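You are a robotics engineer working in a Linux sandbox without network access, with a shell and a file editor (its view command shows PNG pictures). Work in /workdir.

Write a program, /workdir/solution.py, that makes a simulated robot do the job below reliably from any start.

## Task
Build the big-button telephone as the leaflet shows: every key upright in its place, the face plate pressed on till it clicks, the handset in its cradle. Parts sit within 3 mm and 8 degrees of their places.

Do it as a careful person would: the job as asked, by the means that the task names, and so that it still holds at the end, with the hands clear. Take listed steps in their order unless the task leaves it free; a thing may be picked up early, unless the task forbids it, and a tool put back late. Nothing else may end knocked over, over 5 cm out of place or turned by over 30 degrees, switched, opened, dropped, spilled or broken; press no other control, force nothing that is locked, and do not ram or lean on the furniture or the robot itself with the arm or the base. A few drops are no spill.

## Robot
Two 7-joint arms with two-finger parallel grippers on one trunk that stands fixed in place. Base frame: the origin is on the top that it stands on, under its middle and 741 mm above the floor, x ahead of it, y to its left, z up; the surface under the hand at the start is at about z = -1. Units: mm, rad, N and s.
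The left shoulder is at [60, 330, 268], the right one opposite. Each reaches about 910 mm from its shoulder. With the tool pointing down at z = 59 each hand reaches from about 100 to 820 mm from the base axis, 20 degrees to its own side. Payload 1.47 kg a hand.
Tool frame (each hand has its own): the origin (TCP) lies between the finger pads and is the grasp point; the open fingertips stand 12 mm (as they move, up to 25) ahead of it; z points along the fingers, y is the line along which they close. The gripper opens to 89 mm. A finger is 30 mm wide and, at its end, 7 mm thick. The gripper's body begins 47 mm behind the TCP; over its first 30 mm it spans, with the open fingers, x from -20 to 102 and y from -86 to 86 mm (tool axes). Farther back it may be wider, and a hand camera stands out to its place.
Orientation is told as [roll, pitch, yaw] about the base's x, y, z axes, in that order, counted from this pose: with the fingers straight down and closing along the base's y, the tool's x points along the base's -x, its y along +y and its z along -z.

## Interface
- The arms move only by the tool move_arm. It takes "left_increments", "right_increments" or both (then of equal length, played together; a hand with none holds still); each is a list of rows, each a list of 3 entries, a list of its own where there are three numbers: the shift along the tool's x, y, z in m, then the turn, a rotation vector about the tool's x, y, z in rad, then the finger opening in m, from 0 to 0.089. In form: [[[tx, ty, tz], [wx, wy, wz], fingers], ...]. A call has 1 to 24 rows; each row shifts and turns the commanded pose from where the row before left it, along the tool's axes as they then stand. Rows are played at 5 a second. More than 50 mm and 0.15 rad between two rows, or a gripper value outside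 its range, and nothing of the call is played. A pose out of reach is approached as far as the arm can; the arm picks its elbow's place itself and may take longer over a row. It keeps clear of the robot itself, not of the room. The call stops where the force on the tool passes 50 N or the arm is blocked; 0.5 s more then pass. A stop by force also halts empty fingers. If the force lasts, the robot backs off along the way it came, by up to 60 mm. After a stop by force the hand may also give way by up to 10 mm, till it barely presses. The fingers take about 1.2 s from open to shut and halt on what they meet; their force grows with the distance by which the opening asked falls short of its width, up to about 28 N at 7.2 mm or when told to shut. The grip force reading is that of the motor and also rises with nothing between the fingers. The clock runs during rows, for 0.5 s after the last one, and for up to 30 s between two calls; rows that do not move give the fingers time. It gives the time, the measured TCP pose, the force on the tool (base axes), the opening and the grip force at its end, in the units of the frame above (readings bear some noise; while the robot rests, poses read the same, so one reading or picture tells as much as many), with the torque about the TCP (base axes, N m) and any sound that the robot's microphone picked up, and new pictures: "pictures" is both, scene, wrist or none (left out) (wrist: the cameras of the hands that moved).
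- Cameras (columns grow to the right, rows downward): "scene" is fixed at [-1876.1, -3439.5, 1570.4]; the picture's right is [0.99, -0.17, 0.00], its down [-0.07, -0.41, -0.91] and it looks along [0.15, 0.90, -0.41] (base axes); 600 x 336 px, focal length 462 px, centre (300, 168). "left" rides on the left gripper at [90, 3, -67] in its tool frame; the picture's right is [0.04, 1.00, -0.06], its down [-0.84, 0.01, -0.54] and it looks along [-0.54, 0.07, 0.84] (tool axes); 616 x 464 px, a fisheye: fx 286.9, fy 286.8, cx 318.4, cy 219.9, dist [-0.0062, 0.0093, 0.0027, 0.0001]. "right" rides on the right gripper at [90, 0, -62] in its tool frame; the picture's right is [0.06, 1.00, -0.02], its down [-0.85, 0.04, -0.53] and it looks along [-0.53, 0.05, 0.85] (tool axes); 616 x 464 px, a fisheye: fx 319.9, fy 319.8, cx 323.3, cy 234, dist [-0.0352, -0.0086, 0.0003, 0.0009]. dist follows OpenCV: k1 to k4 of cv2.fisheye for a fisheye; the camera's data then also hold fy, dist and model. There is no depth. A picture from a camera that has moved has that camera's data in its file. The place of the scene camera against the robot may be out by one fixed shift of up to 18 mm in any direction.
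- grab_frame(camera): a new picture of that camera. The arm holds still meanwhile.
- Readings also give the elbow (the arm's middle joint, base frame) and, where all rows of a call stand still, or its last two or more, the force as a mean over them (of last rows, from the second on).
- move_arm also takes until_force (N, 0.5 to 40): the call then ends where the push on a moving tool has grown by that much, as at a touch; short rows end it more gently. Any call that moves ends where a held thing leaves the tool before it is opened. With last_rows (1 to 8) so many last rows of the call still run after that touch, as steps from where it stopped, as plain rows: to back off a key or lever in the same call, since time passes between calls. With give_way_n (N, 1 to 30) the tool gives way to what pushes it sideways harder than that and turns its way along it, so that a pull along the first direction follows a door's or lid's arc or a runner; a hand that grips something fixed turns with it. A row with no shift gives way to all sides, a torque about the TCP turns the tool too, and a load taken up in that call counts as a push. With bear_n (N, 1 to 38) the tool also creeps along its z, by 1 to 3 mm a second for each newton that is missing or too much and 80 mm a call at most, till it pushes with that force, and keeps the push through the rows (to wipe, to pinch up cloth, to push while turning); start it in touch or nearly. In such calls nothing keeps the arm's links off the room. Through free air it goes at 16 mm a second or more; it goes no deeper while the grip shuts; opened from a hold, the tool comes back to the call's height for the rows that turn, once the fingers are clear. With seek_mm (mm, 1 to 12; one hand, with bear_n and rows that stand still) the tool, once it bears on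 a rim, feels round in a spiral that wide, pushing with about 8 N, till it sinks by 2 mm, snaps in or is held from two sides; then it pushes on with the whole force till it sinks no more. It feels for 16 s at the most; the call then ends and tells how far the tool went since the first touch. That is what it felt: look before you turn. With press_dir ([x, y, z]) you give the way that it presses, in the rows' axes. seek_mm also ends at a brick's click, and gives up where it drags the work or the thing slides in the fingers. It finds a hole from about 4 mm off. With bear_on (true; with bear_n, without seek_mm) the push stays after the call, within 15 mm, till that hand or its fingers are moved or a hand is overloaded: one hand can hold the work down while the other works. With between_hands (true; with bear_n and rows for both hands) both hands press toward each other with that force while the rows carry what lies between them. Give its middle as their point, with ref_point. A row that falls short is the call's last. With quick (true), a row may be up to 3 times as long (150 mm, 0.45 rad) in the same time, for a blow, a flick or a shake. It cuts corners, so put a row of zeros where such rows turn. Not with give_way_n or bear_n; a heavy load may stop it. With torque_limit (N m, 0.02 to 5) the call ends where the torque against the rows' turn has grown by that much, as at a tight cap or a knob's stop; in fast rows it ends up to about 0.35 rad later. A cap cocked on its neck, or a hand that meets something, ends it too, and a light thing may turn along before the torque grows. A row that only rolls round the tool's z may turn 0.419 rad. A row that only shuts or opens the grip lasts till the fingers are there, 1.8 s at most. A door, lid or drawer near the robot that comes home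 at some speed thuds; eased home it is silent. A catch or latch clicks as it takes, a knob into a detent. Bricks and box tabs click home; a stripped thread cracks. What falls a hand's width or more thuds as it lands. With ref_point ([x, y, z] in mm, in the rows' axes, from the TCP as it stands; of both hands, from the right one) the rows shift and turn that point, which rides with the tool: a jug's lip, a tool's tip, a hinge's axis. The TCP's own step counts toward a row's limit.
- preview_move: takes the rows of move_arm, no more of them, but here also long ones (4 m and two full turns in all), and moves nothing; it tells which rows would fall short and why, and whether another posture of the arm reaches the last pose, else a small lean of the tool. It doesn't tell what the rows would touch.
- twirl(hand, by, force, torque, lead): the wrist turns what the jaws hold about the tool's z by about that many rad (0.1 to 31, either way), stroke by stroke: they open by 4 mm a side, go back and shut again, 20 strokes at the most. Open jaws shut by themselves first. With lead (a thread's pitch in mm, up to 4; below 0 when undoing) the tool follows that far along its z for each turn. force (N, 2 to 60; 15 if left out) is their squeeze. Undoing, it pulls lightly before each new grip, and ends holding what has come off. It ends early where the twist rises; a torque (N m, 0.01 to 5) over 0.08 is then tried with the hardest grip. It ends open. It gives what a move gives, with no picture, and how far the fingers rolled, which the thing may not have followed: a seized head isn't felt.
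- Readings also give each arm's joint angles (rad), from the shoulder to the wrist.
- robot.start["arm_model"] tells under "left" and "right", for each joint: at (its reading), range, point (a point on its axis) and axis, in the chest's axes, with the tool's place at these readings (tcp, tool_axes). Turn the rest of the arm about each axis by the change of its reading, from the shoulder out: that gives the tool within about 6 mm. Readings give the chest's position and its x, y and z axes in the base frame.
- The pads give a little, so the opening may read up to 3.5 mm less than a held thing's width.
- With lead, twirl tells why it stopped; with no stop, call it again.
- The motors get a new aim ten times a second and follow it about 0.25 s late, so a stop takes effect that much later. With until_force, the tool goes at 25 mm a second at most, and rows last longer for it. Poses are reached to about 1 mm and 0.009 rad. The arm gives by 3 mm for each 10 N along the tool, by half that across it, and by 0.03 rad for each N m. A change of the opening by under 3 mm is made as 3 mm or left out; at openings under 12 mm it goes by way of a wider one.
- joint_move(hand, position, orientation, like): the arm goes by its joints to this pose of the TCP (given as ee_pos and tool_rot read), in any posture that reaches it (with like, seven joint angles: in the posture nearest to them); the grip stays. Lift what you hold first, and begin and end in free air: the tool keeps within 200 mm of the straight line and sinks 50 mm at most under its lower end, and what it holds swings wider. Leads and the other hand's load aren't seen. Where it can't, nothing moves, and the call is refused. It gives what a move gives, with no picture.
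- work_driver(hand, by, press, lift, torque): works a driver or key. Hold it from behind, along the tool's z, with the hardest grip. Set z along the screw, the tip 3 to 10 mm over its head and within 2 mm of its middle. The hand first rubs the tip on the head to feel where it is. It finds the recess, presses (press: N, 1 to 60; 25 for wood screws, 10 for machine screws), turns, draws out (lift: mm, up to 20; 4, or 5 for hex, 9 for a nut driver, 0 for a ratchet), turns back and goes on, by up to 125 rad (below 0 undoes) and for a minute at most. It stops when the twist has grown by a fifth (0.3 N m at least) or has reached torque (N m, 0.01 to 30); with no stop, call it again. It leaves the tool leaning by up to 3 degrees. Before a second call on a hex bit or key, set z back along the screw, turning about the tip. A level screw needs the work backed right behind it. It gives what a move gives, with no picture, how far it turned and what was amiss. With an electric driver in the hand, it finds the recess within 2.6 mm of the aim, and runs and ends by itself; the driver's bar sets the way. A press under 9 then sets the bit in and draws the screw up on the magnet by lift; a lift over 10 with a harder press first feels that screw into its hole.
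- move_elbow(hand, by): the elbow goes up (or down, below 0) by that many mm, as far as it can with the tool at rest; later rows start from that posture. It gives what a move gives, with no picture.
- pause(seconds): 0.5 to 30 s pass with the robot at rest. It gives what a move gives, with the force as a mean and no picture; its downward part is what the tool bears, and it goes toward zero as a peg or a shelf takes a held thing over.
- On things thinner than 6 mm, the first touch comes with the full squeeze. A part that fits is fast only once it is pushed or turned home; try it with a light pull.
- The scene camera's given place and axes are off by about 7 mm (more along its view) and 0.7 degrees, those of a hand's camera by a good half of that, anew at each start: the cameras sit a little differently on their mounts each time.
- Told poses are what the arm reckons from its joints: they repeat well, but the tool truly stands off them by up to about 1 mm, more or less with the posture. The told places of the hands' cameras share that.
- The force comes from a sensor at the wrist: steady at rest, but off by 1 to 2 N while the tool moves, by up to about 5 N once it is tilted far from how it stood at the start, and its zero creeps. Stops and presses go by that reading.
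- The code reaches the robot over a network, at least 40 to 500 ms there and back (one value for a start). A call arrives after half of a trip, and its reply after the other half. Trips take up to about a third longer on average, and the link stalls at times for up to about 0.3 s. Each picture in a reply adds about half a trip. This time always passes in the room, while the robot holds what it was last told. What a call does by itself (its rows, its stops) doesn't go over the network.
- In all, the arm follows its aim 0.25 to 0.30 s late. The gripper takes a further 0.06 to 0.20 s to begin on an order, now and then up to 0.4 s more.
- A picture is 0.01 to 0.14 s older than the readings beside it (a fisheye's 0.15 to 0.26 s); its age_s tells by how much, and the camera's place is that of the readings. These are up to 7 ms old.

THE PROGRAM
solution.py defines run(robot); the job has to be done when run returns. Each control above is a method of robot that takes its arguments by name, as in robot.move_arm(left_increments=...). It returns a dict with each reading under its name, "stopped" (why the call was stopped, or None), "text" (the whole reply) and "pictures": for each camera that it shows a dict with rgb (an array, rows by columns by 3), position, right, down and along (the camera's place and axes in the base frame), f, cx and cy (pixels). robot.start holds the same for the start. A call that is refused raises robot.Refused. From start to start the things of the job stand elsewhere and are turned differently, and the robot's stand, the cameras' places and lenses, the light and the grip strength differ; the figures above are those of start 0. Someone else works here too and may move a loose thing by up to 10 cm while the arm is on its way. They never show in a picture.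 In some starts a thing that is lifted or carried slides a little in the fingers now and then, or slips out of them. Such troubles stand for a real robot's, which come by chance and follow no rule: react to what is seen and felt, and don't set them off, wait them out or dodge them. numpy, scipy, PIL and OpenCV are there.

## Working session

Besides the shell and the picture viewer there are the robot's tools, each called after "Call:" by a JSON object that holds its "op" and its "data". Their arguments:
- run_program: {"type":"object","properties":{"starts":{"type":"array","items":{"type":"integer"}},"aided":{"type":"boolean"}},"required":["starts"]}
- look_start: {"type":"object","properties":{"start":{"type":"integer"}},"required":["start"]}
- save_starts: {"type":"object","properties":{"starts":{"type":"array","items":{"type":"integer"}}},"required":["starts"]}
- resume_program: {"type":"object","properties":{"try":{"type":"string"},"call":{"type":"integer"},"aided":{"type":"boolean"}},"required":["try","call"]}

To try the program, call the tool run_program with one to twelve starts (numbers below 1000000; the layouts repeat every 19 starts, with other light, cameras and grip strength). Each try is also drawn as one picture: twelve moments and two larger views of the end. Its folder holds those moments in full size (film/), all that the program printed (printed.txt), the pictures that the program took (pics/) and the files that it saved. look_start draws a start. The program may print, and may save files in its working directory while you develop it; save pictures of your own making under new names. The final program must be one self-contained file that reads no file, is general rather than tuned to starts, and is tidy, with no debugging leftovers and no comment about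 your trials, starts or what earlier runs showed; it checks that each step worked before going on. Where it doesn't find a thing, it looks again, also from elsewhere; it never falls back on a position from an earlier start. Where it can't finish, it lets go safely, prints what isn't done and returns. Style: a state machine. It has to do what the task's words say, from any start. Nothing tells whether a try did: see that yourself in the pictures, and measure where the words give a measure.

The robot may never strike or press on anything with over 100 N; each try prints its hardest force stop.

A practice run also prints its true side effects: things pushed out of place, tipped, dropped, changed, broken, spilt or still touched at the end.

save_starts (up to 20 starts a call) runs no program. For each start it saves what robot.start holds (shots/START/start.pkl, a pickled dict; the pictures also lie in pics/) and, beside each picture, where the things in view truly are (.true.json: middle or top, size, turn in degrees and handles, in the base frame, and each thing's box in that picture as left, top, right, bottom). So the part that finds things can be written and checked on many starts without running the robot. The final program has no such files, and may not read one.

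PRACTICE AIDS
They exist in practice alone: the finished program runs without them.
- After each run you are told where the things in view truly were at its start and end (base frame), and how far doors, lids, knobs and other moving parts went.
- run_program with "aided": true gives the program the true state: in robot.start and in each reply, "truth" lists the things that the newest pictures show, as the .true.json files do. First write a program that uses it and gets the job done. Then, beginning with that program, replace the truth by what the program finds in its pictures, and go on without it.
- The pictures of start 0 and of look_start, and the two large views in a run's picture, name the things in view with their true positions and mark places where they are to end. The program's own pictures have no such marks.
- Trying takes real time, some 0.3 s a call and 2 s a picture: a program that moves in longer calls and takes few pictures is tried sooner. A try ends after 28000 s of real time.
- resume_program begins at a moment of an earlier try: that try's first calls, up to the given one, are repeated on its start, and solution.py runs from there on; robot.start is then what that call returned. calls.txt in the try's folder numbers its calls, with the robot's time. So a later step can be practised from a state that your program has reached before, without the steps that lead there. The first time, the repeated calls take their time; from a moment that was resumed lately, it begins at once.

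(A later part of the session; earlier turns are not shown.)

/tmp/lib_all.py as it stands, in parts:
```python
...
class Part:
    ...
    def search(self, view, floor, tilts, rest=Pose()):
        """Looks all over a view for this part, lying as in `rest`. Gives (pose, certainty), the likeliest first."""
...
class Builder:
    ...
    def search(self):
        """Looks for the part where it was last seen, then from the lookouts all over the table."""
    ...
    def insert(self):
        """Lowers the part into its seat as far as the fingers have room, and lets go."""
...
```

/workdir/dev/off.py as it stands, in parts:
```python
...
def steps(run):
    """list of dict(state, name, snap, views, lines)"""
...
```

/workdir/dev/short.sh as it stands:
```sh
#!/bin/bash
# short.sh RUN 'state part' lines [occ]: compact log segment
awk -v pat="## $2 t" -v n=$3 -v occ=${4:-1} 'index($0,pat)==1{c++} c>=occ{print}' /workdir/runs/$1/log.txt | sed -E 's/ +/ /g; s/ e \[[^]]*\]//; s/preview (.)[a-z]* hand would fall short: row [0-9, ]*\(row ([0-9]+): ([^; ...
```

```bash
cd /workdir && dev/short.sh 037_start5042 "pick key 3" 75 1 200; echo; echo ....; dev/short.sh 037_start5001 "insert key 5" 50 1 200
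```

```text
## pick key 3 t324.4
 mv l t327.4 n7 [ 197.1 -105.3 52.2] rot [ -0.4 0.3 172. ] F [0.1 0. 0.1] w 42.0 0.1 q [ 0.6 0.3 0.7 2.3 -0.3 0.6 1.4] 
 view 34 
 free 0.89 (197.1, -105.6, 0.2) yaw 81.5 tilt 0.6
 pick 0.90 (197.0, -105.6, 0.3) yaw 81.5 tilt 0.0 
 grasp lean 0.00 width 25.8 open 42 rough 0 left 0.00
 mv l t328.4 n1 [ 196.6 -106. 52.4] rot [ 0. 0.1 171.7] F [ 0.1 -0.1 -0.1] w 42.0 0.2 q [ 0.6 0.3 0.7 2.3 -0.3 0.6 1.4] 
 mv l t329.9 n3 [ 196.9 -105.9 31.4] rot [ 0. 0.1 171.7] F [ 0.1 -0.2 0. ] w 42.0 0.1 q [ 0.6 0.4 0.6 2.3 -0.4 0.6 1.4] {'until_force': 5.0} 
 mv l t331.3 n1 [ 196.7 -105.6 31.9] rot [ 0. 0.1 171.7] F [0.1 0.1 0.2] w 25.6 27.9 q [ 0.6 0.4 0.6 2.3 -0.4 0.6 1.4] 
 mv l t332.3 n2 [ 196.8 -105.9 46. ] rot [ 0. 0.2 171.7] F [-0.1 0. -0.1] w 25.6 27.6 q [ 0.6 0.3 0.7 2.3 -0.4 0.6 1.4] 
## align key 3 t332.3
 mv l t337.8 n24 [310.6 -12.8 73.8] rot [0. 0. 5.2] F [-0.1 0.2 0.1] w 25.6 27.8 q [-0.3 0.3 1.2 2.4 -0.5 0.7 -1.8] 
 mv l t339.0 n3 [310.4 -12.5 73.7] rot [0. 0. 5.2] F [-0.1 0.1 0. ] w 25.6 28.6 q [-0.3 0.3 1.2 2.4 -0.5 0.7 -1.8] 
 view 35 
 hold 0.97 d [ 0.1 -0.25 -0.31] deg [-0.01 -0.11 -0.04] 
 refit 0.99 (300.1, 52.1, 21.0) yaw -85.0 tilt 0.0 [-0.67 0.18 0.5 ] 237
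## insert key 3 t339.0
 mv l t340.4 n3 [309.5 -11.7 65.6] rot [0. 0. 5.3] F [0.3 0. 0.1] w 25.6 28.0 q [-0.2 0.3 1.2 2.4 -0.5 0.7 -1.7] 
 mv l t341.4 n2 [309.5 -12.7 65.3] rot [0. 0. 4.8] F [0.1 0. 0.2] w 25.6 27.8 q [-0.2 0.3 1.2 2.4 -0.5 0.7 -1.7] 
 over [-0.35 -0.42 13.13] [ 0.03 -0.22 -0.11] entry 9.7 rest 7.0
 mv l t342.8 n3 [309.9 -12.6 61.1] rot [0. 0. 4.7] F [0. 0. 0.8] w 25.6 28.3 q [-0.2 0.4 1.1 2.4 -0.5 0.7 -1.7] {'until_force': 5.0} stopped in row 3 (left hand): the force on the tool changed by as m
 height 8.9 [0. 0. 0.8]
 mv l t344.4 n5 [309.5 -11.6 60.5] rot [-0.1 -0.1 4.7] F [ 0. -1.3 2.6] w 25.6 27.2 q [-0.2 0.3 1.1 2.4 -0.5 0.7 -1.7] {'bear_n': 6.0, 'give_way_n': 1.0} 
 height after push 8.3 [ 0. -1.3 2.6] [-0.47 0.67 8.33]
 mv l t361.4 n3 [309.4 -12.3 55.3] rot [ 1.9 -0.1 4.7] F [-0.2 5. 12.6] w 25.6 28.0 q [-0.1 0.4 1.1 2.4 -0.6 0.7 -1.7] {'bear_n': 6.0, 'seek_mm': 3.0} ['the left tool went since the first touch: [-0.2
 height after seek 3.1 [-0.2 5. 12.6] [-0.57 -0.03 3.13]
 mv l t363.0 n5 [309.6 -12. 55.1] rot [1.3 0.3 4.7] F [0.6 0.4 4.9] w 25.6 28.1 q [-0.2 0.4 1.1 2.4 -0.6 0.7 -1.7] {'bear_n': 5.0, 'give_way_n': 1.0} 
 mv l t364.6 n5 [309.4 -11.8 55.2] rot [0.9 0.2 4.7] F [0.2 0.3 3.9] w 25.6 27.5 q [-0.2 0.4 1.1 2.4 -0.6 0.7 -1.7] {'bear_n': 1.0, 'give_way_n': 1.0} 
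 mv l t366.3 n5 [309.5 -12.9 55.1] rot [1. 0.1 4.7] F [-0.1 -0.3 3.4] w 29.2 0.0 q [-0.2 0.4 1.1 2.4 -0.6 0.7 -1.7] {'give_way_n': 1.5} 
 mv l t367.3 n2 [309. -12. 64.3] rot [0.8 0.2 4.7] F [ 0.7 -0.5 -3.5] w 28.8 0.1 q [-0.2 0.3 1.1 2.4 -0.5 0.7 -1.7] 
## press key 3 t367.3
 mv l t368.7 n4 [310. -12.3 71.6] rot [-0.3 0.1 5.2] F [ 0.3 -1.5 -2.7] w 25.6 27.9 q [-0.3 0.3 1.2 2.4 -0.5 0.7 -1.8] 
 mv l t370.1 n5 [309.6 -12.3 62.4] rot [-0.1 0.1 5.2] F [0.1 0.5 0.4] w 25.6 28.5 q [-0.2 0.3 1.1 2.4 -0.5 0.7 -1.7] {'until_force': 3.0} stopped in row 4 (left hand): the force on the tool changed by
 mv l t371.7 n5 [309.6 -12.3 61.9] rot [-0.3 -0.1 5.1] F [-0.1 1.4 9.4] w 25.6 28.1 q [-0.2 0.3 1.1 2.4 -0.5 0.7 -1.7] {'bear_n': np.float64(10.0), 'give_way_n': 1.0} 
 mv l t373.4 n5 [310.1 -12.5 60.9] rot [0.1 0.1 5. ] F [-2. 1.7 19.9] w 25.6 28.0 q [-0.2 0.4 1.1 2.4 -0.5 0.7 -1.7] {'bear_n': np.float64(18.0), 'give_way_n': 1.0} 
 mv l t375.0 n5 [310.1 -12.4 60.8] rot [-0.1 0. 5. ] F [ 1.2 -0.7 23.8] w 25.6 28.0 q [-0.2 0.3 1.1 2.4 -0.5 0.7 -1.7] {'bear_n': np.float64(26.0), 'give_way_n': 1.0} 
 mv l t376.6 n5 [310. -12.4 60.6] rot [ 0. -0.1 5. ] F [ 0.1 -1.4 30.9] w 25.6 28.2 q [-0.2 0.3 1.1 2.4 -0.5 0.7 -1.7] {'bear_n': np.float64(33.0), 'give_way_n': 1.0} 
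 mv l t378.2 n5 [309.9 -12.4 60.4] rot [0. 0.1 5.1] F [ 0.7 -0.2 38.1] w 26.0 27.8 q [-0.2 0.4 1.1 2.4 -0.5 0.7 -1.7] {'bear_n': np.float64(38.0), 'give_way_n': 1.0} 
 press [4. 3.5 2.5 2.4 2.2 2. ] [ 0.7 -0.2 38.1] False
 mv l t379.8 n5 [309.9 -12.4 60.4] rot [0.3 0.2 5.1] F [ 0.9 -2.1 25.8] w 26.0 27.7 q [-0.2 0.4 1.1 2.4 -0.5 0.7 -1.7] {'bear_n': 26.0, 'give_way_n': 1.0} 
 mv l t381.4 n5 [310. -12.4 60.4] rot [0.2 0.3 5. ] F [-0.5 0.4 20.7] w 26.0 28.3 q [-0.2 0.4 1.1 2.4 -0.5 0.7 -1.7] {'bear_n': 18.0, 'give_way_n': 1.0} 
 mv l t383.0 n5 [310. -12.4 60.4] rot [0.2 0.4 5. ] F [ 1. -0.1 11.1] w 26.0 27.5 q [-0.2 0.4 1.1 2.4 -0.5 0.7 -1.7] {'bear_n': 11.0, 'give_way_n': 1.0} 
 mv l t384.6 n5 [310. -12.4 60.4] rot [0.3 0.5 5. ] F [ 1. -1.8 3.6] w 26.0 27.9 q [-0.2 0.4 1.1 2.4 -0.5 0.7 -1.7] {'bear_n': 5.0, 'give_way_n': 1.0} 
 mv l t386.2 n5 [310. -12.3 60.4] rot [0.3 0.5 5. ] F [-0.3 0.7 3.9] w 26.0 27.2 q [-0.2 0.4 1.1 2.4 -0.5 0.7 -1.7] {'bear_n': 1.0, 'give_way_n': 1.0} 
 mv l t387.8 n1 [310.5 -12.4 74.9] rot [0.3 0.6 5. ] F [-0.1 0.9 -3.7] w 26.0 28.1 q [-0.3 0.3 1.2 2.4 -0.5 0.7 -1.8] 
key 3, press: it is not home
## regroup key 3 t387.8
 mv l t390.0 n24 [360.1 117.2 148.8] rot [ 0.5 0.4 54.1] F [0.1 0.3 0.2] w 0.0 22.9 q [-1.5 0.4 2.1 2.5 -0.5 0.9 -1.2] stopped in row 8 (left hand): the held thing left the tool; the commanded pose is
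key 3, regroup: stopped in row 8 (left hand): the held thing left the tool; the commanded pose is now the measured one
## inspect key 3 t390.0
## locate key 3 t390.0
 mv l t394.7 n15 [ 311.7 -131.6 72. ] rot [ 0. 20.2 -36.4] F [0.2 0. 0.1] w 88.8 0.0 q [ 0.3 0.9 1. 1.6 -0.6 1.4 -2.4] 
 view 36 
 mv l t400.5 n24 [370.5 -98.6 75. ] rot [ -9.6 -15.2 144.2] F [ 0. 0.1 -0.2] w 88.8 0.1 q [ 0.7 0.6 0.4 1.6 -0.3 1.3 0.5] 
 mv l t405.1 n20 [412.4 -75.1 72.1] rot [ 0.1 20.1 -90.3] F [ 0.3 0. -0.1] w 88.8 0.1 q [ 1. 0.6 -0.1 1.6 -0.2 1.2 2.6] 
 view 37 
 mv l t410.9 n24 [348.9 36.5 75.9] rot [13. -4.3 91.7] F [ 0.1 -0.4 0.4] w 88.8 0.0 q [ 0.3 0.2 0.5 2.2 0. 0.9 -0.8] 
 mv l t414.3 n14 [318.5 89.5 72.4] rot [ 0.2 20. 11.1] F [ 0. -0.1 0.1] w 88.8 0.1 q [ 0. 0.1 0.6 2.4 0.3 0.9 -2.5] 
 view 38 
 note key 3 (314.9, 26.2, 32.0) yaw -76.4 tilt 5.2 0.96
 note key 4 (259.9, -200.9, 1.0) yaw -68.1 tilt 0.9 0.97
 note key 9 (227.0, -150.5, 1.9) yaw 4.4 tilt 1.8 0.97
 tumbled [0.37 0.37 0.21] [0.96 0.96] (315.7, 27.3, 30.8) yaw -75.5 tilt 4.7 
## pick key 3 t414.3
 mv l t427.5 n23 [478.3 441.2 329.6] rot [ 0.1 0. -179.6] F [0. 0.1 0.2] w 88.8 0.0 q [-0.6 -0.2 0.3 1.9 0.1 1.4 -0.3] 
 mv l t431.8 n1 [478.4 441.5 329.6] rot [ 0.2 0.1 -179.7] F [0.2 0.1 0.3] w 88.8 0.0 q [ 2.2 0.2 -2.6 1.9 0.1 1.4 -0.4] {'swivel': 2.7} 
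 mv r t435.6 n1 [ 478.9 -441.4 329.5] rot [ -0.5 0.3 -179.8] F [ 0.2 0.8 -0.5] w 88.4 0.0 q [-0.2 -0.2 -0. 1.9 0. 1.4 -0.3] {'swivel': 0.0} 
 mv r t440.0 n18 [316.3 29.8 82.2] rot [ -0.1 -15.8 -75.7] F [ 0.1 0.7 -0.3] w 34.9 0.1 q [ 0.5 0.3 0.6 2.1 -0.4 1. -0.5] 
 grasp lean -0.19 width 18.9 open 35 rough 1 left 0.02
 mv r t440.8 n1 [315.2 29.5 82. ] rot [ -0.1 -15.8 -75.7] F [ 0.1 0.2 -0.4] w 34.9 0.1 q [ 0.5 0.3 0.6 2.1 -0.4 1. -0.5] 
 mv r t442.5 n3 [316. 29.7 64.8] rot [ -0.2 -15.8 -75.7] F [-0.5 0.8 0.8] w 35.3 0.2 q [ 0.5 0.4 0.6 2.1 -0.5 1. -0.5] {'until_force': 5.0} stopped in row 3 (right hand): the force on the tool changed
 mv r t443.4 n1 [316.1 29.7 65.9] rot [ -0.1 -15.8 -75.7] F [-0.2 0.8 0. ] w 34.9 0.1 q [ 0.5 0.3 0.6 2.1 -0.5 1. -0.5] 
 mv r t444.8 n1 [316. 29.8 65.8] rot [ -0.2 -15.8 -75.7] F [-0.5 0.9 -0.1] w 19.1 27.6 q [ 0.5 0.4 0.6 2.1 -0.5 1. -0.5] 
 mv r t445.6 n1 [315.5 29.4 67.9] rot [ -0.2 -15.8 -75.7] F [-0.1 2. -3.9] w 19.1 28.3 q [ 0.5 0.3 0.6 2.1 -0.5 1. -0.5] 
 mv r t446.6 n2 [315.6 29.1 66.2] rot [ -0.2 -15.8 -75.7] F [ 0.3 0.1 -2.7] w 19.1 28.0 q [ 0.5 0.3 0.6 2.1 -0.5 1. -0.5] 

....
## insert key 5 t440.4
 mv l t441.7 n3 [322.5 6.4 68.6] rot [ 0.1 -10.4 -7.3] F [0. 0.1 0.8] w 24.9 27.8 q [ 0.2 0.1 0.7 2.5 -0.4 0.5 -2. ] 
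 over [-0.05 -0.25 13.81] [ 0.06 0.06 -0.19] entry 9.4 rest 5.8
 mv l t443.0 n3 [322.3 6.3 64.4] rot [ 0.1 -10.4 -7.3] F [-0.5 0. 1.2] w 24.9 27.9 q [ 0.2 0.1 0.7 2.5 -0.5 0.4 -2. ] {'until_force': 5.0} stopped in row 3 (left hand): the force on the tool changed b
 height 9.6 [-0.5 0. 1.2]
 mv l t444.6 n5 [321.5 6.9 63.6] rot [ 0. -10.5 -7.3] F [ 0.4 -1.3 1.9] w 24.9 27.7 q [ 0.2 0.1 0.7 2.5 -0.5 0.4 -2. ] {'bear_n': 6.0, 'give_way_n': 1.0} 
 height after push 8.8 [ 0.4 -1.3 1.9] [-1.02 0.22 8.82]
 mv l t455.6 n3 [322.1 5.5 58.4] rot [ 0.6 -10.1 -5.9] F [ 1.4 -2. 0.3] w 24.9 28.0 q [ 0.2 0.1 0.7 2.5 -0.5 0.5 -1.9] {'bear_n': 6.0, 'seek_mm': 3.0} stopped in row 3 (left hand): it sank and bears a
 height after seek 3.6 [ 1.4 -2. 0.3] [-0.42 -1.18 3.62]
 mv l t457.2 n5 [321.7 5.8 58.2] rot [ 0.5 -10.2 -5.8] F [-0.1 -1.7 -0.3] w 27.5 0.0 q [ 0.2 0.1 0.7 2.5 -0.5 0.5 -1.9] {'give_way_n': 1.5} 
 mv l t458.2 n2 [322.2 5.6 69.7] rot [ 0.5 -10.2 -5.8] F [-0.2 0.2 0.7] w 27.9 0.0 q [ 0.2 0.1 0.7 2.5 -0.4 0.5 -2. ] 
## press key 5 t458.2
 mv l t459.8 n5 [323.8 6.4 71.7] rot [ 0.2 0.2 -7.1] F [-0.3 -0.2 0.9] w 0.0 22.6 q [ 0.1 0.1 0.8 2.4 -0.2 0.6 -2.3] 
 mv l t461.1 n5 [323.3 6.9 66.4] rot [ 0.3 0.3 -7.1] F [-0.3 -0.1 1.7] w 0.0 22.7 q [ 0.1 0.2 0.8 2.4 -0.2 0.6 -2.2] {'until_force': 3.0} stopped in row 3 (left hand): the force on the tool changed by
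 mv l t462.7 n5 [323.3 6.9 66.2] rot [ 0.2 0.1 -7.2] F [-1.1 0.2 7.8] w 0.0 21.6 q [ 0.1 0.2 0.8 2.4 -0.2 0.6 -2.2] {'bear_n': np.float64(10.0), 'give_way_n': 1.0} 
 mv l t464.3 n5 [323.4 7.3 64. ] rot [-0.1 -0.2 -7.1] F [-1. -0.6 15.7] w 0.0 21.5 q [ 0.1 0.2 0.8 2.4 -0.2 0.6 -2.2] {'bear_n': np.float64(18.0), 'give_way_n': 1.0} 
 mv l t465.9 n5 [323.5 7.2 63.8] rot [ 0.1 -0.1 -7.1] F [-0.1 0.3 25.1] w 0.0 21.3 q [ 0.1 0.2 0.8 2.4 -0.2 0.6 -2.2] {'bear_n': np.float64(26.0), 'give_way_n': 1.0} 
 mv l t467.5 n5 [323.4 7.2 63.8] rot [-0.1 -0.4 -7.1] F [ 0.8 0.3 31.3] w 0.0 22.0 q [ 0.1 0.2 0.8 2.4 -0.2 0.6 -2.2] {'bear_n': np.float64(33.0), 'give_way_n': 1.0} 
 mv l t469.1 n5 [323.4 7.3 63.7] rot [-0.3 -0.3 -7.1] F [ 1.6 -0.2 36.9] w 0.0 22.4 q [ 0.1 0.2 0.8 2.4 -0.2 0.6 -2.2] {'bear_n': np.float64(38.0), 'give_way_n': 1.0} 
 press [8.1 7.9 5.7 5.5 5.5 5.4] [ 1.6 -0.2 36.9] False
 mv l t470.7 n5 [323.4 7.3 63.8] rot [-0.2 -0.3 -7.1] F [-0.2 -0.5 29.4] w 0.0 21.4 q [ 0.1 0.2 0.8 2.4 -0.2 0.6 -2.2] {'bear_n': 26.0, 'give_way_n': 1.0} 
 mv l t472.3 n5 [323.4 7.3 63.9] rot [ 0. 0. -7.1] F [ 0.1 0.4 21. ] w 0.0 22.0 q [ 0.1 0.2 0.8 2.4 -0.2 0.6 -2.2] {'bear_n': 18.0, 'give_way_n': 1.0} 
 mv l t473.9 n5 [323.3 7.6 64. ] rot [-0.3 0. -7.1] F [-0.2 -0.2 13. ] w 0.0 21.8 q [ 0.1 0.2 0.8 2.4 -0.2 0.6 -2.2] {'bear_n': 11.0, 'give_way_n': 1.0} 
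 mv l t475.6 n5 [322.4 8.3 64.2] rot [ 0. 0.3 -7.1] F [0.1 0.8 5.8] w 0.0 21.8 q [ 0.1 0.2 0.8 2.4 -0.2 0.6 -2.2] {'bear_n': 5.0, 'give_way_n': 1.0} 
 mv l t477.2 n5 [321.4 8.7 64.3] rot [ 0. 0.5 -7.1] F [-0.2 0. 0.8] w 0.0 22.4 q [ 0.1 0.2 0.8 2.4 -0.2 0.6 -2.2] {'bear_n': 1.0, 'give_way_n': 1.0} 
 mv l t478.0 n1 [321.3 8.6 79.7] rot [ 0. 0.5 -7.1] F [ 0. -0.1 0.9] w 0.0 23.0 q [ 0.1 0.1 0.8 2.4 -0.1 0.6 -2.3] 
key 5, press: it is not home
## regroup key 5 t478.0
## inspect key 5 t478.0
## locate key 5 t478.0
 mv l t480.4 n8 [ 327.5 -111.8 75.4] rot [ 0.3 19.8 -33.9] F [-0.1 0. 0.7] w 88.4 0.1 q [ 0.4 0.7 0.7 1.6 -0.3 1.3 -2.5] 
 view 43 
 mv l t486.0 n24 [353.7 -19.3 75.8] rot [-10. 9.8 142.7] F [-0.4 0. 0.8] w 88.4 0.1 q [ 0.7 0.2 0.2 2.4 -0.5 0.5 0.7] 
 mv l t488.2 n8 [359.2 0.2 76.3] rot [ -0.2 20.2 -179.5] F [-0.4 0. 0.9] w 88.4 0.1 q [ 0.8 0.1 0.1 2.5 -0.7 0.4 1.5] 
 view 44 
 mv l t494.0 n24 [332.5 112.3 76.3] rot [-0.1 19.8 14.5] F [-0.1 -0.1 0.9] w 88.4 0.0 q [ 0.5 0. 0.1 2.5 0.3 0.9 -2.6] 
 mv l t494.8 n1 [332.5 112.3 76.2] rot [-0.1 19.8 14.5] F [-0.4 -0.1 0.9] w 88.4 0.1 q [ 0.5 0. 0.1 2.5 0.3 0.9 -2.6] 
 view 45 
 tumbled [0.39 0.65 0.48] [0.98 0.99] (324.7, 5.5, 27.5) yaw -96.7 tilt 1.4 
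## press key 5 t494.8
 mv l t505.9 n7 [323.8 5.7 84.3] rot [-0.1 0.1 -7.1] F [-0.3 0.1 0.7] w 0.0 22.1 q [ 0.6 0.1 0.2 2.4 -0. 0.7 -2.4] 
 mv l t507.9 n8 [324.2 6.1 64.4] rot [-0.1 0.1 -7.1] F [-0.2 0.2 1.8] w 0.0 21.3 q [ 0.6 0.1 0.2 2.4 -0. 0.6 -2.3] {'until_force': 3.0} stopped in row 7 (left hand): the force on the tool changed by a
 mv l t509.5 n5 [324. 6. 64.2] rot [ 0.1 -0.3 -7.1] F [0.2 0.1 8.1] w 0.0 22.3 q [ 0.6 0.1 0.2 2.4 -0.1 0.6 -2.3] {'bear_n': np.float64(10.0), 'give_way_n': 1.0} 
 mv l t511.2 n5 [324.1 6. 64. ] rot [-0.1 -0.3 -7.2] F [ 0.2 -0.7 16.2] w 0.0 21.9 q [ 0.6 0.1 0.2 2.4 -0.1 0.6 -2.3] {'bear_n': np.float64(18.0), 'give_way_n': 1.0} 
 mv l t512.3 n5 [322.4 7.9 59.1] rot [ 0.4 0.2 -7.3] F [-0.6 0.3 2.8] w 0.0 22.3 q [ 0.6 0.1 0.2 2.4 -0.1 0.6 -2.3] {'bear_n': np.float64(26.0), 'give_way_n': 1.0} stopped in row 3 (left hand): the fo
 mv l t513.9 n5 [322.3 7.8 58.6] rot [ 0. -0.5 -7.3] F [-0.6 0.6 27.9] w 0.0 21.7 q [ 0.6 0.1 0.2 2.4 -0.1 0.6 -2.3] {'bear_n': np.float64(33.0), 'give_way_n': 1.0} ['stops so far: 1, the hardest at 6
 press [6.1 5.9 5.7 0.8 0.3] [-0.6 0.6 27.9] False
 mv l t515.5 n5 [322.3 7.9 58.7] rot [ 0.2 -0.3 -7.3] F [-0.4 -0.5 20.4] w 0.0 22.3 q [ 0.6 0.1 0.2 2.4 -0.1 0.6 -2.3] {'bear_n': 18.0, 'give_way_n': 1.0} ['stops so far: 1, the hardest at 62 N']
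 mv l t517.1 n5 [321.9 8.3 58.7] rot [ 0. -0.3 -7.3] F [-0.1 0.4 12.1] w 0.0 22.2 q [ 0.6 0.1 0.3 2.4 -0.1 0.6 -2.3] {'bear_n': 11.0, 'give_way_n': 1.0} ['stops so far: 1, the hardest at 62 N']
 mv l t518.7 n5 [321. 9.3 58.9] rot [ 0.3 0. -7.3] F [-0.1 0.5 6.7] w 0.0 22.1 q [ 0.6 0.1 0.3 2.4 -0.1 0.6 -2.3] {'bear_n': 5.0, 'give_way_n': 1.0} ['stops so far: 1, the hardest at 62 N']
```

```bash
cd /workdir && grep -h "seek_mm" runs/037_start5042/log.txt runs/037_start5001/log.txt | sed -E 's/.*seek_mm.: 3.0\}//' | cut -c1-420; cat > dev/seeks.py <<'E'
import sys; sys.path.insert(0, "/workdir/dev")
from off import *
vec = lambda s: np.array(s.split(), float)
n = k = 0
for d in sorted(sum((glob.glob("/workdir/runs/" + g) for g in sys.argv[1].split(",")), [])):
    run = os.path.basename(d)
    if not os.path.exists(d + "/states.txt"): continue
    S = steps(run)
    for s, nxt in zip(S, S[1:]):
        L = "\n".join(s["lines"])
        if s["state"] != "insert" or not s["name"].startswith("key") or " over " not in L: continue
        n += 1
        if "after seek" not in L: continue
        k += 1
        o = re.search(r"over \[(.*?)\] \[(.*?)\] entry (\S+) rest (\S+)", L)
        h = re.search(r"height (\S+) \[", L)[1]; p = re.search(r"after push (\S+) \[(.*?)\] \[(.*?)\]", L); q = re.search(r"after seek (\S+) \[(.*?)\] \[(.*?)\]", L)
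        mv = [l for l in s["lines"] if " mv " in l]; i = next(i for i, l in enumerate(mv) if "seek_mm" in l)
        t = [float(re.search(r" t(\S+)", l)[1]) for l in mv[i - 1:i + 1]]; rot = [vec(re.search(r"rot \[(.*?)\]", l)[1]) for l in mv[i - 1:i + 1]]
        w = float(re.search(r" w (\S+)", mv[0])[1])
        pr = re.search(r"press \[(.*?)\]", "\n".join(nxt["lines"]))
        why = re.search(r"hand\): (.{22})", mv[i])
        print(run[9:].rjust(4), s["name"][-1], "w%.0f" % w, "yaw%4.0f" % rot[0][2], "over", vec(o[1])[:2].round(1), "h-e %.1f %.1f" % (float(h) - float(o[3]), float(p[1]) - float(o[3])), "rest", o[4], "seek %2.0fs" % (t[1] - t[0]), vec(q[3]).round(1), "Fz %.0f" % vec(q[2])[2], "press", pr and vec(pr[1]), why and why[1][:14])
print(n, k)
E
python3 dev/seeks.py '028*,036*,037*' | sed -E 's/ +/ /g; s/\[ /[/g'
```

```text
 stopped in row 3 (left hand): it sank and bears again, or is held from two sides; the commanded pose is now the measured one ['the left tool went since the first touch: [-1.2, -0.6, -3.8]']
  ['the left tool went since the first touch: [-0.2, -0.8, -4.6]']
 stopped in row 3 (left hand): it sank and bears again, or is held from two sides; the commanded pose is now the measured one ['the left tool went since the first touch: [0.4, -1.5, -4.4]']
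 stopped in row 3 (left hand): it sank and bears again, or is held from two sides; the commanded pose is now the measured one ['the left tool went since the first touch: [1.0, 1.2, -2.8]', 'stops so far: 1, the hardest at 62 N']
 stopped in row 3 (left hand): it sank and bears again, or is held from two sides; the commanded pose is now the measured one ['the left tool went since the first touch: [-2.1, -0.1, -2.0]', 'stops so far: 1, the hardest at 62 N']
 119 2 w27 yaw 0 over [0.6 -0.3] h-e -0.3 -1.0 rest 6.8 seek 9s [0.5 1.6 5.5] Fz 0 press [4. 3. 0.2 -0.1] it sank and be
 126 5 w25 yaw-178 over [-0.1 -0.2] h-e -0.8 -1.8 rest 6.8 seek 7s [0.1 -0.5 5.5] Fz 1 press [4.8 3.1 0.1 -0. ] it sank and be
 126 6 w19 yaw -88 over [0.2 0.4] h-e -1.3 -1.4 rest 6.2 seek 9s [-0.8 0.5 4.2] Fz 1 press [4.2 0.2 0.1] it sank and be
 130 3 w26 yaw -2 over [-0.1 0.3] h-e -0.5 -1.2 rest 7.2 seek 10s [0.9 -1.2 5.6] Fz 0 press [4.1 2.6 0.5 0.3] it sank and be
 130 9 w19 yaw 89 over [-0.1 -0.4] h-e -0.7 -1.9 rest 6.2 seek 8s [-1.1 1.6 4.2] Fz 0 press [3.4 1.1 0.4 0.3] it sank and be
 131 4 w26 yaw 3 over [0.2 0.4] h-e -1.4 -1.5 rest 5.5 seek 3s [-0.4 0.3 2.1] Fz 1 press [1.9 0.4 0.4] it sank and be
 236 7 w25 yaw -6 over [0. 0.] h-e -0.5 -1.9 rest 5.8 seek 7s [-0.8 0.3 1.3] Fz 1 press [0.5 0.4] it sank and be
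 237 # w25 yaw-180 over [0. -0.4] h-e -0.4 -0.5 rest 6.2 seek 6s [1.6 0.1 5.8] Fz 1 press [4.4 0.3 0.2] it sank and be
 238 9 w19 yaw -89 over [0.2 0.1] h-e -0.7 -1.0 rest 6.2 seek 11s [-1. -0.6 4.9] Fz 1 press [4.2 3.5 0.4 0.3] it sank and be
 238 # w26 yaw 1 over [-0.1 -0.5] h-e -0.8 -1.4 rest 7.2 seek 17s [-1.8 1. 3.7] Fz 9 press [3.5 2.9 0.7 0.5] None
 239 7 w26 yaw -1 over [0.3 0.7] h-e -0.9 -0.9 rest 5.5 seek 8s [0.3 -0.4 0.8] Fz 2 press [0.2 0.1] it sank and be
 241 6 w27 yaw 178 over [-0.3 -0.5] h-e -0.4 -0.5 rest 5.5 seek 3s [0.2 -0.2 3.8] Fz 1 press [2.5 0.5 0.3] it sank and be
 242 1 w20 yaw -92 over [0.3 -0.1] h-e 0.1 -0.2 rest 5.5 seek 7s [-1.1 -0.3 3. ] Fz 0 press [1.3 0.5 0.4] it sank and be
 243 5 w19 yaw -91 over [0. -0.2] h-e 0.1 -1.3 rest 6.0 seek 7s [-0.6 -0.1 4.9] Fz 0 press [3.7 2.2 0.2 0.1] it sank and be
 243 6 w19 yaw -91 over [-0.2 -0.2] h-e -0.2 -1.4 rest 5.8 seek 9s [-0.8 2.7 3.9] Fz 1 press [3. 1.6 0.3 0.2] it sank and be
5001 5 w25 yaw -7 over [-0. -0.2] h-e 0.2 -0.6 rest 5.8 seek 11s [-0.4 -1.2 3.6] Fz 0 press [8.1 7.9 5.7 5.5 5.5 5.4] it sank and be
5001 8 w18 yaw 83 over [-0.7 -0.7] h-e -0.7 -1.9 rest 5.8 seek 8s [0.9 1.4 4.7] Fz 1 press [4.7 3.3 0.7 0.5] it sank and be
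5001 # w18 yaw 83 over [-0.3 -0.3] h-e -1.3 -1.8 rest 6.5 seek 6s [-2. -0.3 5.5] Fz 2 press [5.2 4.6 0.8 0.6] it sank and be
5013 3 w26 yaw -2 over [0.5 -0.3] h-e -0.5 -1.6 rest 6.8 seek 8s [-1.7 0.3 4.8] Fz 0 press [4.1 3. 0.3 0.2] it sank and be
5013 # w19 yaw -92 over [-0.2 -0.4] h-e 0.5 -0.6 rest 6.5 seek 8s [-0.7 0. 4.2] Fz 0 press [3.7 0.5 0.5] it sank and be
5027 0 w26 yaw 179 over [-0. -0.3] h-e -0.5 -0.8 rest 6.0 seek 9s [1.3 1.1 5.5] Fz 0 press [4.6 3.5 0.3 0. ] it sank and be
5042 2 w26 yaw-175 over [0.3 -0.4] h-e 0.2 -0.7 rest 6.2 seek 9s [-0.6 -0.4 5.1] Fz 0 press [4.3 2.4 0.7 0.6] it sank and be
5042 3 w26 yaw 5 over [-0.4 -0.4] h-e -0.8 -1.4 rest 7.0 seek 17s [-0.6 -0. 3.1] Fz 13 press [4. 3.5 2.5 2.4 2.2 2. ] None
5069 1 w26 yaw -1 over [-0.1 0.1] h-e -1.1 -1.6 rest 5.5 seek 9s [-2.3 -0. 2.8] Fz 0 press [1.8 0.4 0.3] it sank and be
5069 3 w19 yaw -91 over [0.4 -0.5] h-e -0.6 -1.9 rest 5.5 seek 11s [-0.8 1.5 0.8] Fz 0 press [0.5 0.4] it sank and be
5069 5 w19 yaw -91 over [0.5 -0.3] h-e -0.6 -1.8 rest 6.8 seek 5s [1.4 2.1 5.9] Fz 0 press [5.3 2.8 0.3 0.2] it sank and be
5069 6 w19 yaw -91 over [0.6 -0.2] h-e -0.4 -1.9 rest 7.0 seek 6s [-1.4 -0.5 5.6] Fz -0 press [4.4 0.6 0.5] it sank and be
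5083 1 w26 yaw 0 over [-0.3 -0.2] h-e 0.6 0.6 rest 5.5 seek 14s [-0.3 -1.9 3.5] Fz 2 press [1.4 0.7 0.2] it sank and be
5083 5 w26 yaw-180 over [0.3 0.4] h-e -0.5 -1.6 rest 6.8 seek 13s [0.8 -1.3 3.6] Fz 1 press [2.4 0.9 -0. -0.2] it sank and be
5083 8 w26 yaw-179 over [-0.2 -0. ] h-e -1.5 -1.9 rest 7.0 seek 10s [1.6 0.5 5.4] Fz 0 press [4.3 3.5 0.2 -0. ] it sank and be
5083 * w26 yaw 0 over [-0.2 0. ] h-e -0.2 -1.3 rest 5.5 seek 4s [-0.4 -0.3 1.8] Fz 2 press [0.3 0.2] it sank and be
243 31
```

```bash
cd /workdir && cat > dev/presses.py <<'E'
import sys; sys.path.insert(0, "/workdir/dev")
from off import *
vec = lambda s: np.array(s.split(), float)
C = collections.Counter(); first = []
for d in sorted(glob.glob("/workdir/runs/0[123]*")):
    run = os.path.basename(d)
    if not os.path.exists(d + "/log.txt") or int(run[:3]) < 16: continue
    name = None
    for l in open(d + "/log.txt"):
        if l.startswith("## "): name = " ".join(l.split()[2:4])
        m = re.match(r"\s+press \[(.*?)\]", l)
        if m and name.startswith("key"):
            h = vec(m[1]); C[len(h)] += 1; first.append(h[:2] if len(h) > 1 else [h[0]] * 2)
            if len(h) > 4 and h[2] > 1.5 or h[0] > 6.3 or (len(h) > 1 and h[1] > 4.9): print(run[:3], run[9:], name, h)
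print(C); first = np.array(first)
print(np.histogram(first[:, 0], np.arange(0, 10.1, .5))[0]); print(np.histogram(first[:, 1], np.arange(0, 10.1, .5))[0])
E
python3 dev/presses.py | sed -E 's/ +/ /g'
```

```text
016 22 key 5 [6.6 5. 0.2 0. ]
016 22 key 7 [6.6 4.9 0.2 0.1]
016 22 key * [6.7 4.5 0.2 0.1]
016 25 key 3 [ 6.5 3.9 -0.3 -0.4]
016 25 key 4 [ 6.6 2.6 -0.2 -0.4]
016 25 key 6 [ 6.8 4.6 0.3 -0.6 -0.7]
016 30 key * [7. 3.1 0.5 0.3]
016 30 key 0 [7.2 2.7 0.5 0.3]
016 31 key 9 [ 6.4 4.3 -0.8 -1. ]
016 31 key 0 [ 7.2 2.3 -0.3 -0.6]
020 29 key 6 [6.9 4.2 0.6 0.4]
026 25 key 6 [ 7.2 4.2 -0.3 -0.3]
026 25 key 9 [ 6.5 3.2 -0.4 -0.4]
026 29 key 6 [6.2 5. 0.6 0.4]
026 29 key 9 [7.9 3.8 0.7 0.5]
026 29 key 0 [ 6.7 3.4 0.1 -0. ]
026 36 key 5 [ 7.8 2. 0.1 -0. ]
026 7 key 4 [6.7 3. 0.2 0.2]
028 119 key 5 [7.9 2.8 0.3 0.1]
028 119 key 6 [7.5 4.2 0.2 0.2]
028 119 key 8 [ 7. 2. -0. -0.]
028 119 key 9 [ 7. 0.3 -0. ]
028 120 key 8 [7.1 3.7 0.2 0. ]
028 120 key 0 [6.8 2. 0.2 0. ]
028 126 key 0 [ 6.9 5.1 1.4 -0.2 -0.3]
028 126 key # [ 6.9 5.2 0.4 -0. ]
028 130 key 5 [6.9 0.8 0.2]
028 132 key 0 [7.1 2.1 0.2 0.1]
028 132 key # [6.4 0.3 0.2]
030 52 key 2 [6.9 5.5 1.3 1.2 1.1]
030 52 key 4 [6.4 1.6 1.4 1.3 1.2 1.2]
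030 52 key 5 [6.4 1.7 1.5 1.4 1.3 1.2]
030 52 key 6 [6.8 4.1 1.4 1.3 1.2 1.1]
030 52 key * [6.4 2.8 1.5 1.3 1.2 1.2]
030 52 key 0 [6.8 4. 1.3 1.2 1.1]
030 52 key # [7.2 4.6 1.2 1.1]
036 236 key 5 [6.4 4.6 0.3 0.2]
036 236 key 6 [ 7.2 3.7 0.1 -0. ]
036 236 key 9 [ 6.5 2.8 0.2 -0. ]
036 236 key 0 [ 6.4 2.7 -0.5 -0.7]
036 236 key # [6.6 2.8 0.3 0.1]
036 237 key 3 [ 6.5 2.5 0. -0.2]
036 239 key 2 [ 6.5 2.3 -0.9 -1. ]
036 241 key * [6.8 3. 0.4 0.2]
036 241 key # [ 6.6 3.2 0.1 -0. ]
036 242 key 0 [ 6.7 2.8 -0.2 -0.2]
036 242 key # [ 6.5 2.9 -0.1 -0.5]
037 5001 key 4 [6.6 2.7 0.3 0.2]
037 5001 key 5 [8.1 7.9 5.7 5.5 5.5 5.4]
037 5001 key 5 [6.1 5.9 5.7 0.8 0.3]
037 5001 key 9 [7.4 4.8 0.5 0.5]
037 5013 key 6 [6.7 2.9 0.5 0.4]
037 5013 key 7 [7.4 2.8 0.5 0.5]
037 5027 key 1 [ 6.6 4.2 0.2 -0.1]
037 5027 key 8 [7. 3.3 0.3 0.2]
037 5042 key 3 [4. 3.5 2.5 2.4 2.2 2. ]
037 5069 key 8 [6.8 1.8 0.3 0.2]
037 5069 key 9 [ 6.5 4.7 0.1 -0.1]
037 5069 key # [6.4 1.9 0.4 0.2]
037 5083 key 0 [ 6.5 2.3 -0.5 -0.8]
037 5098 key 3 [6.7 4.2 0.2 0. ]
Counter({4: 284, 3: 111, 5: 8, 2: 6, 6: 6})
[ 2 3 4 3 3 4 7 16 34 53 127 64 45 32 13 4 1 0 0 0]
[65 46 21 28 34 56 63 29 27 25 4 2 0 0 0 1 0 0 0 0]
```

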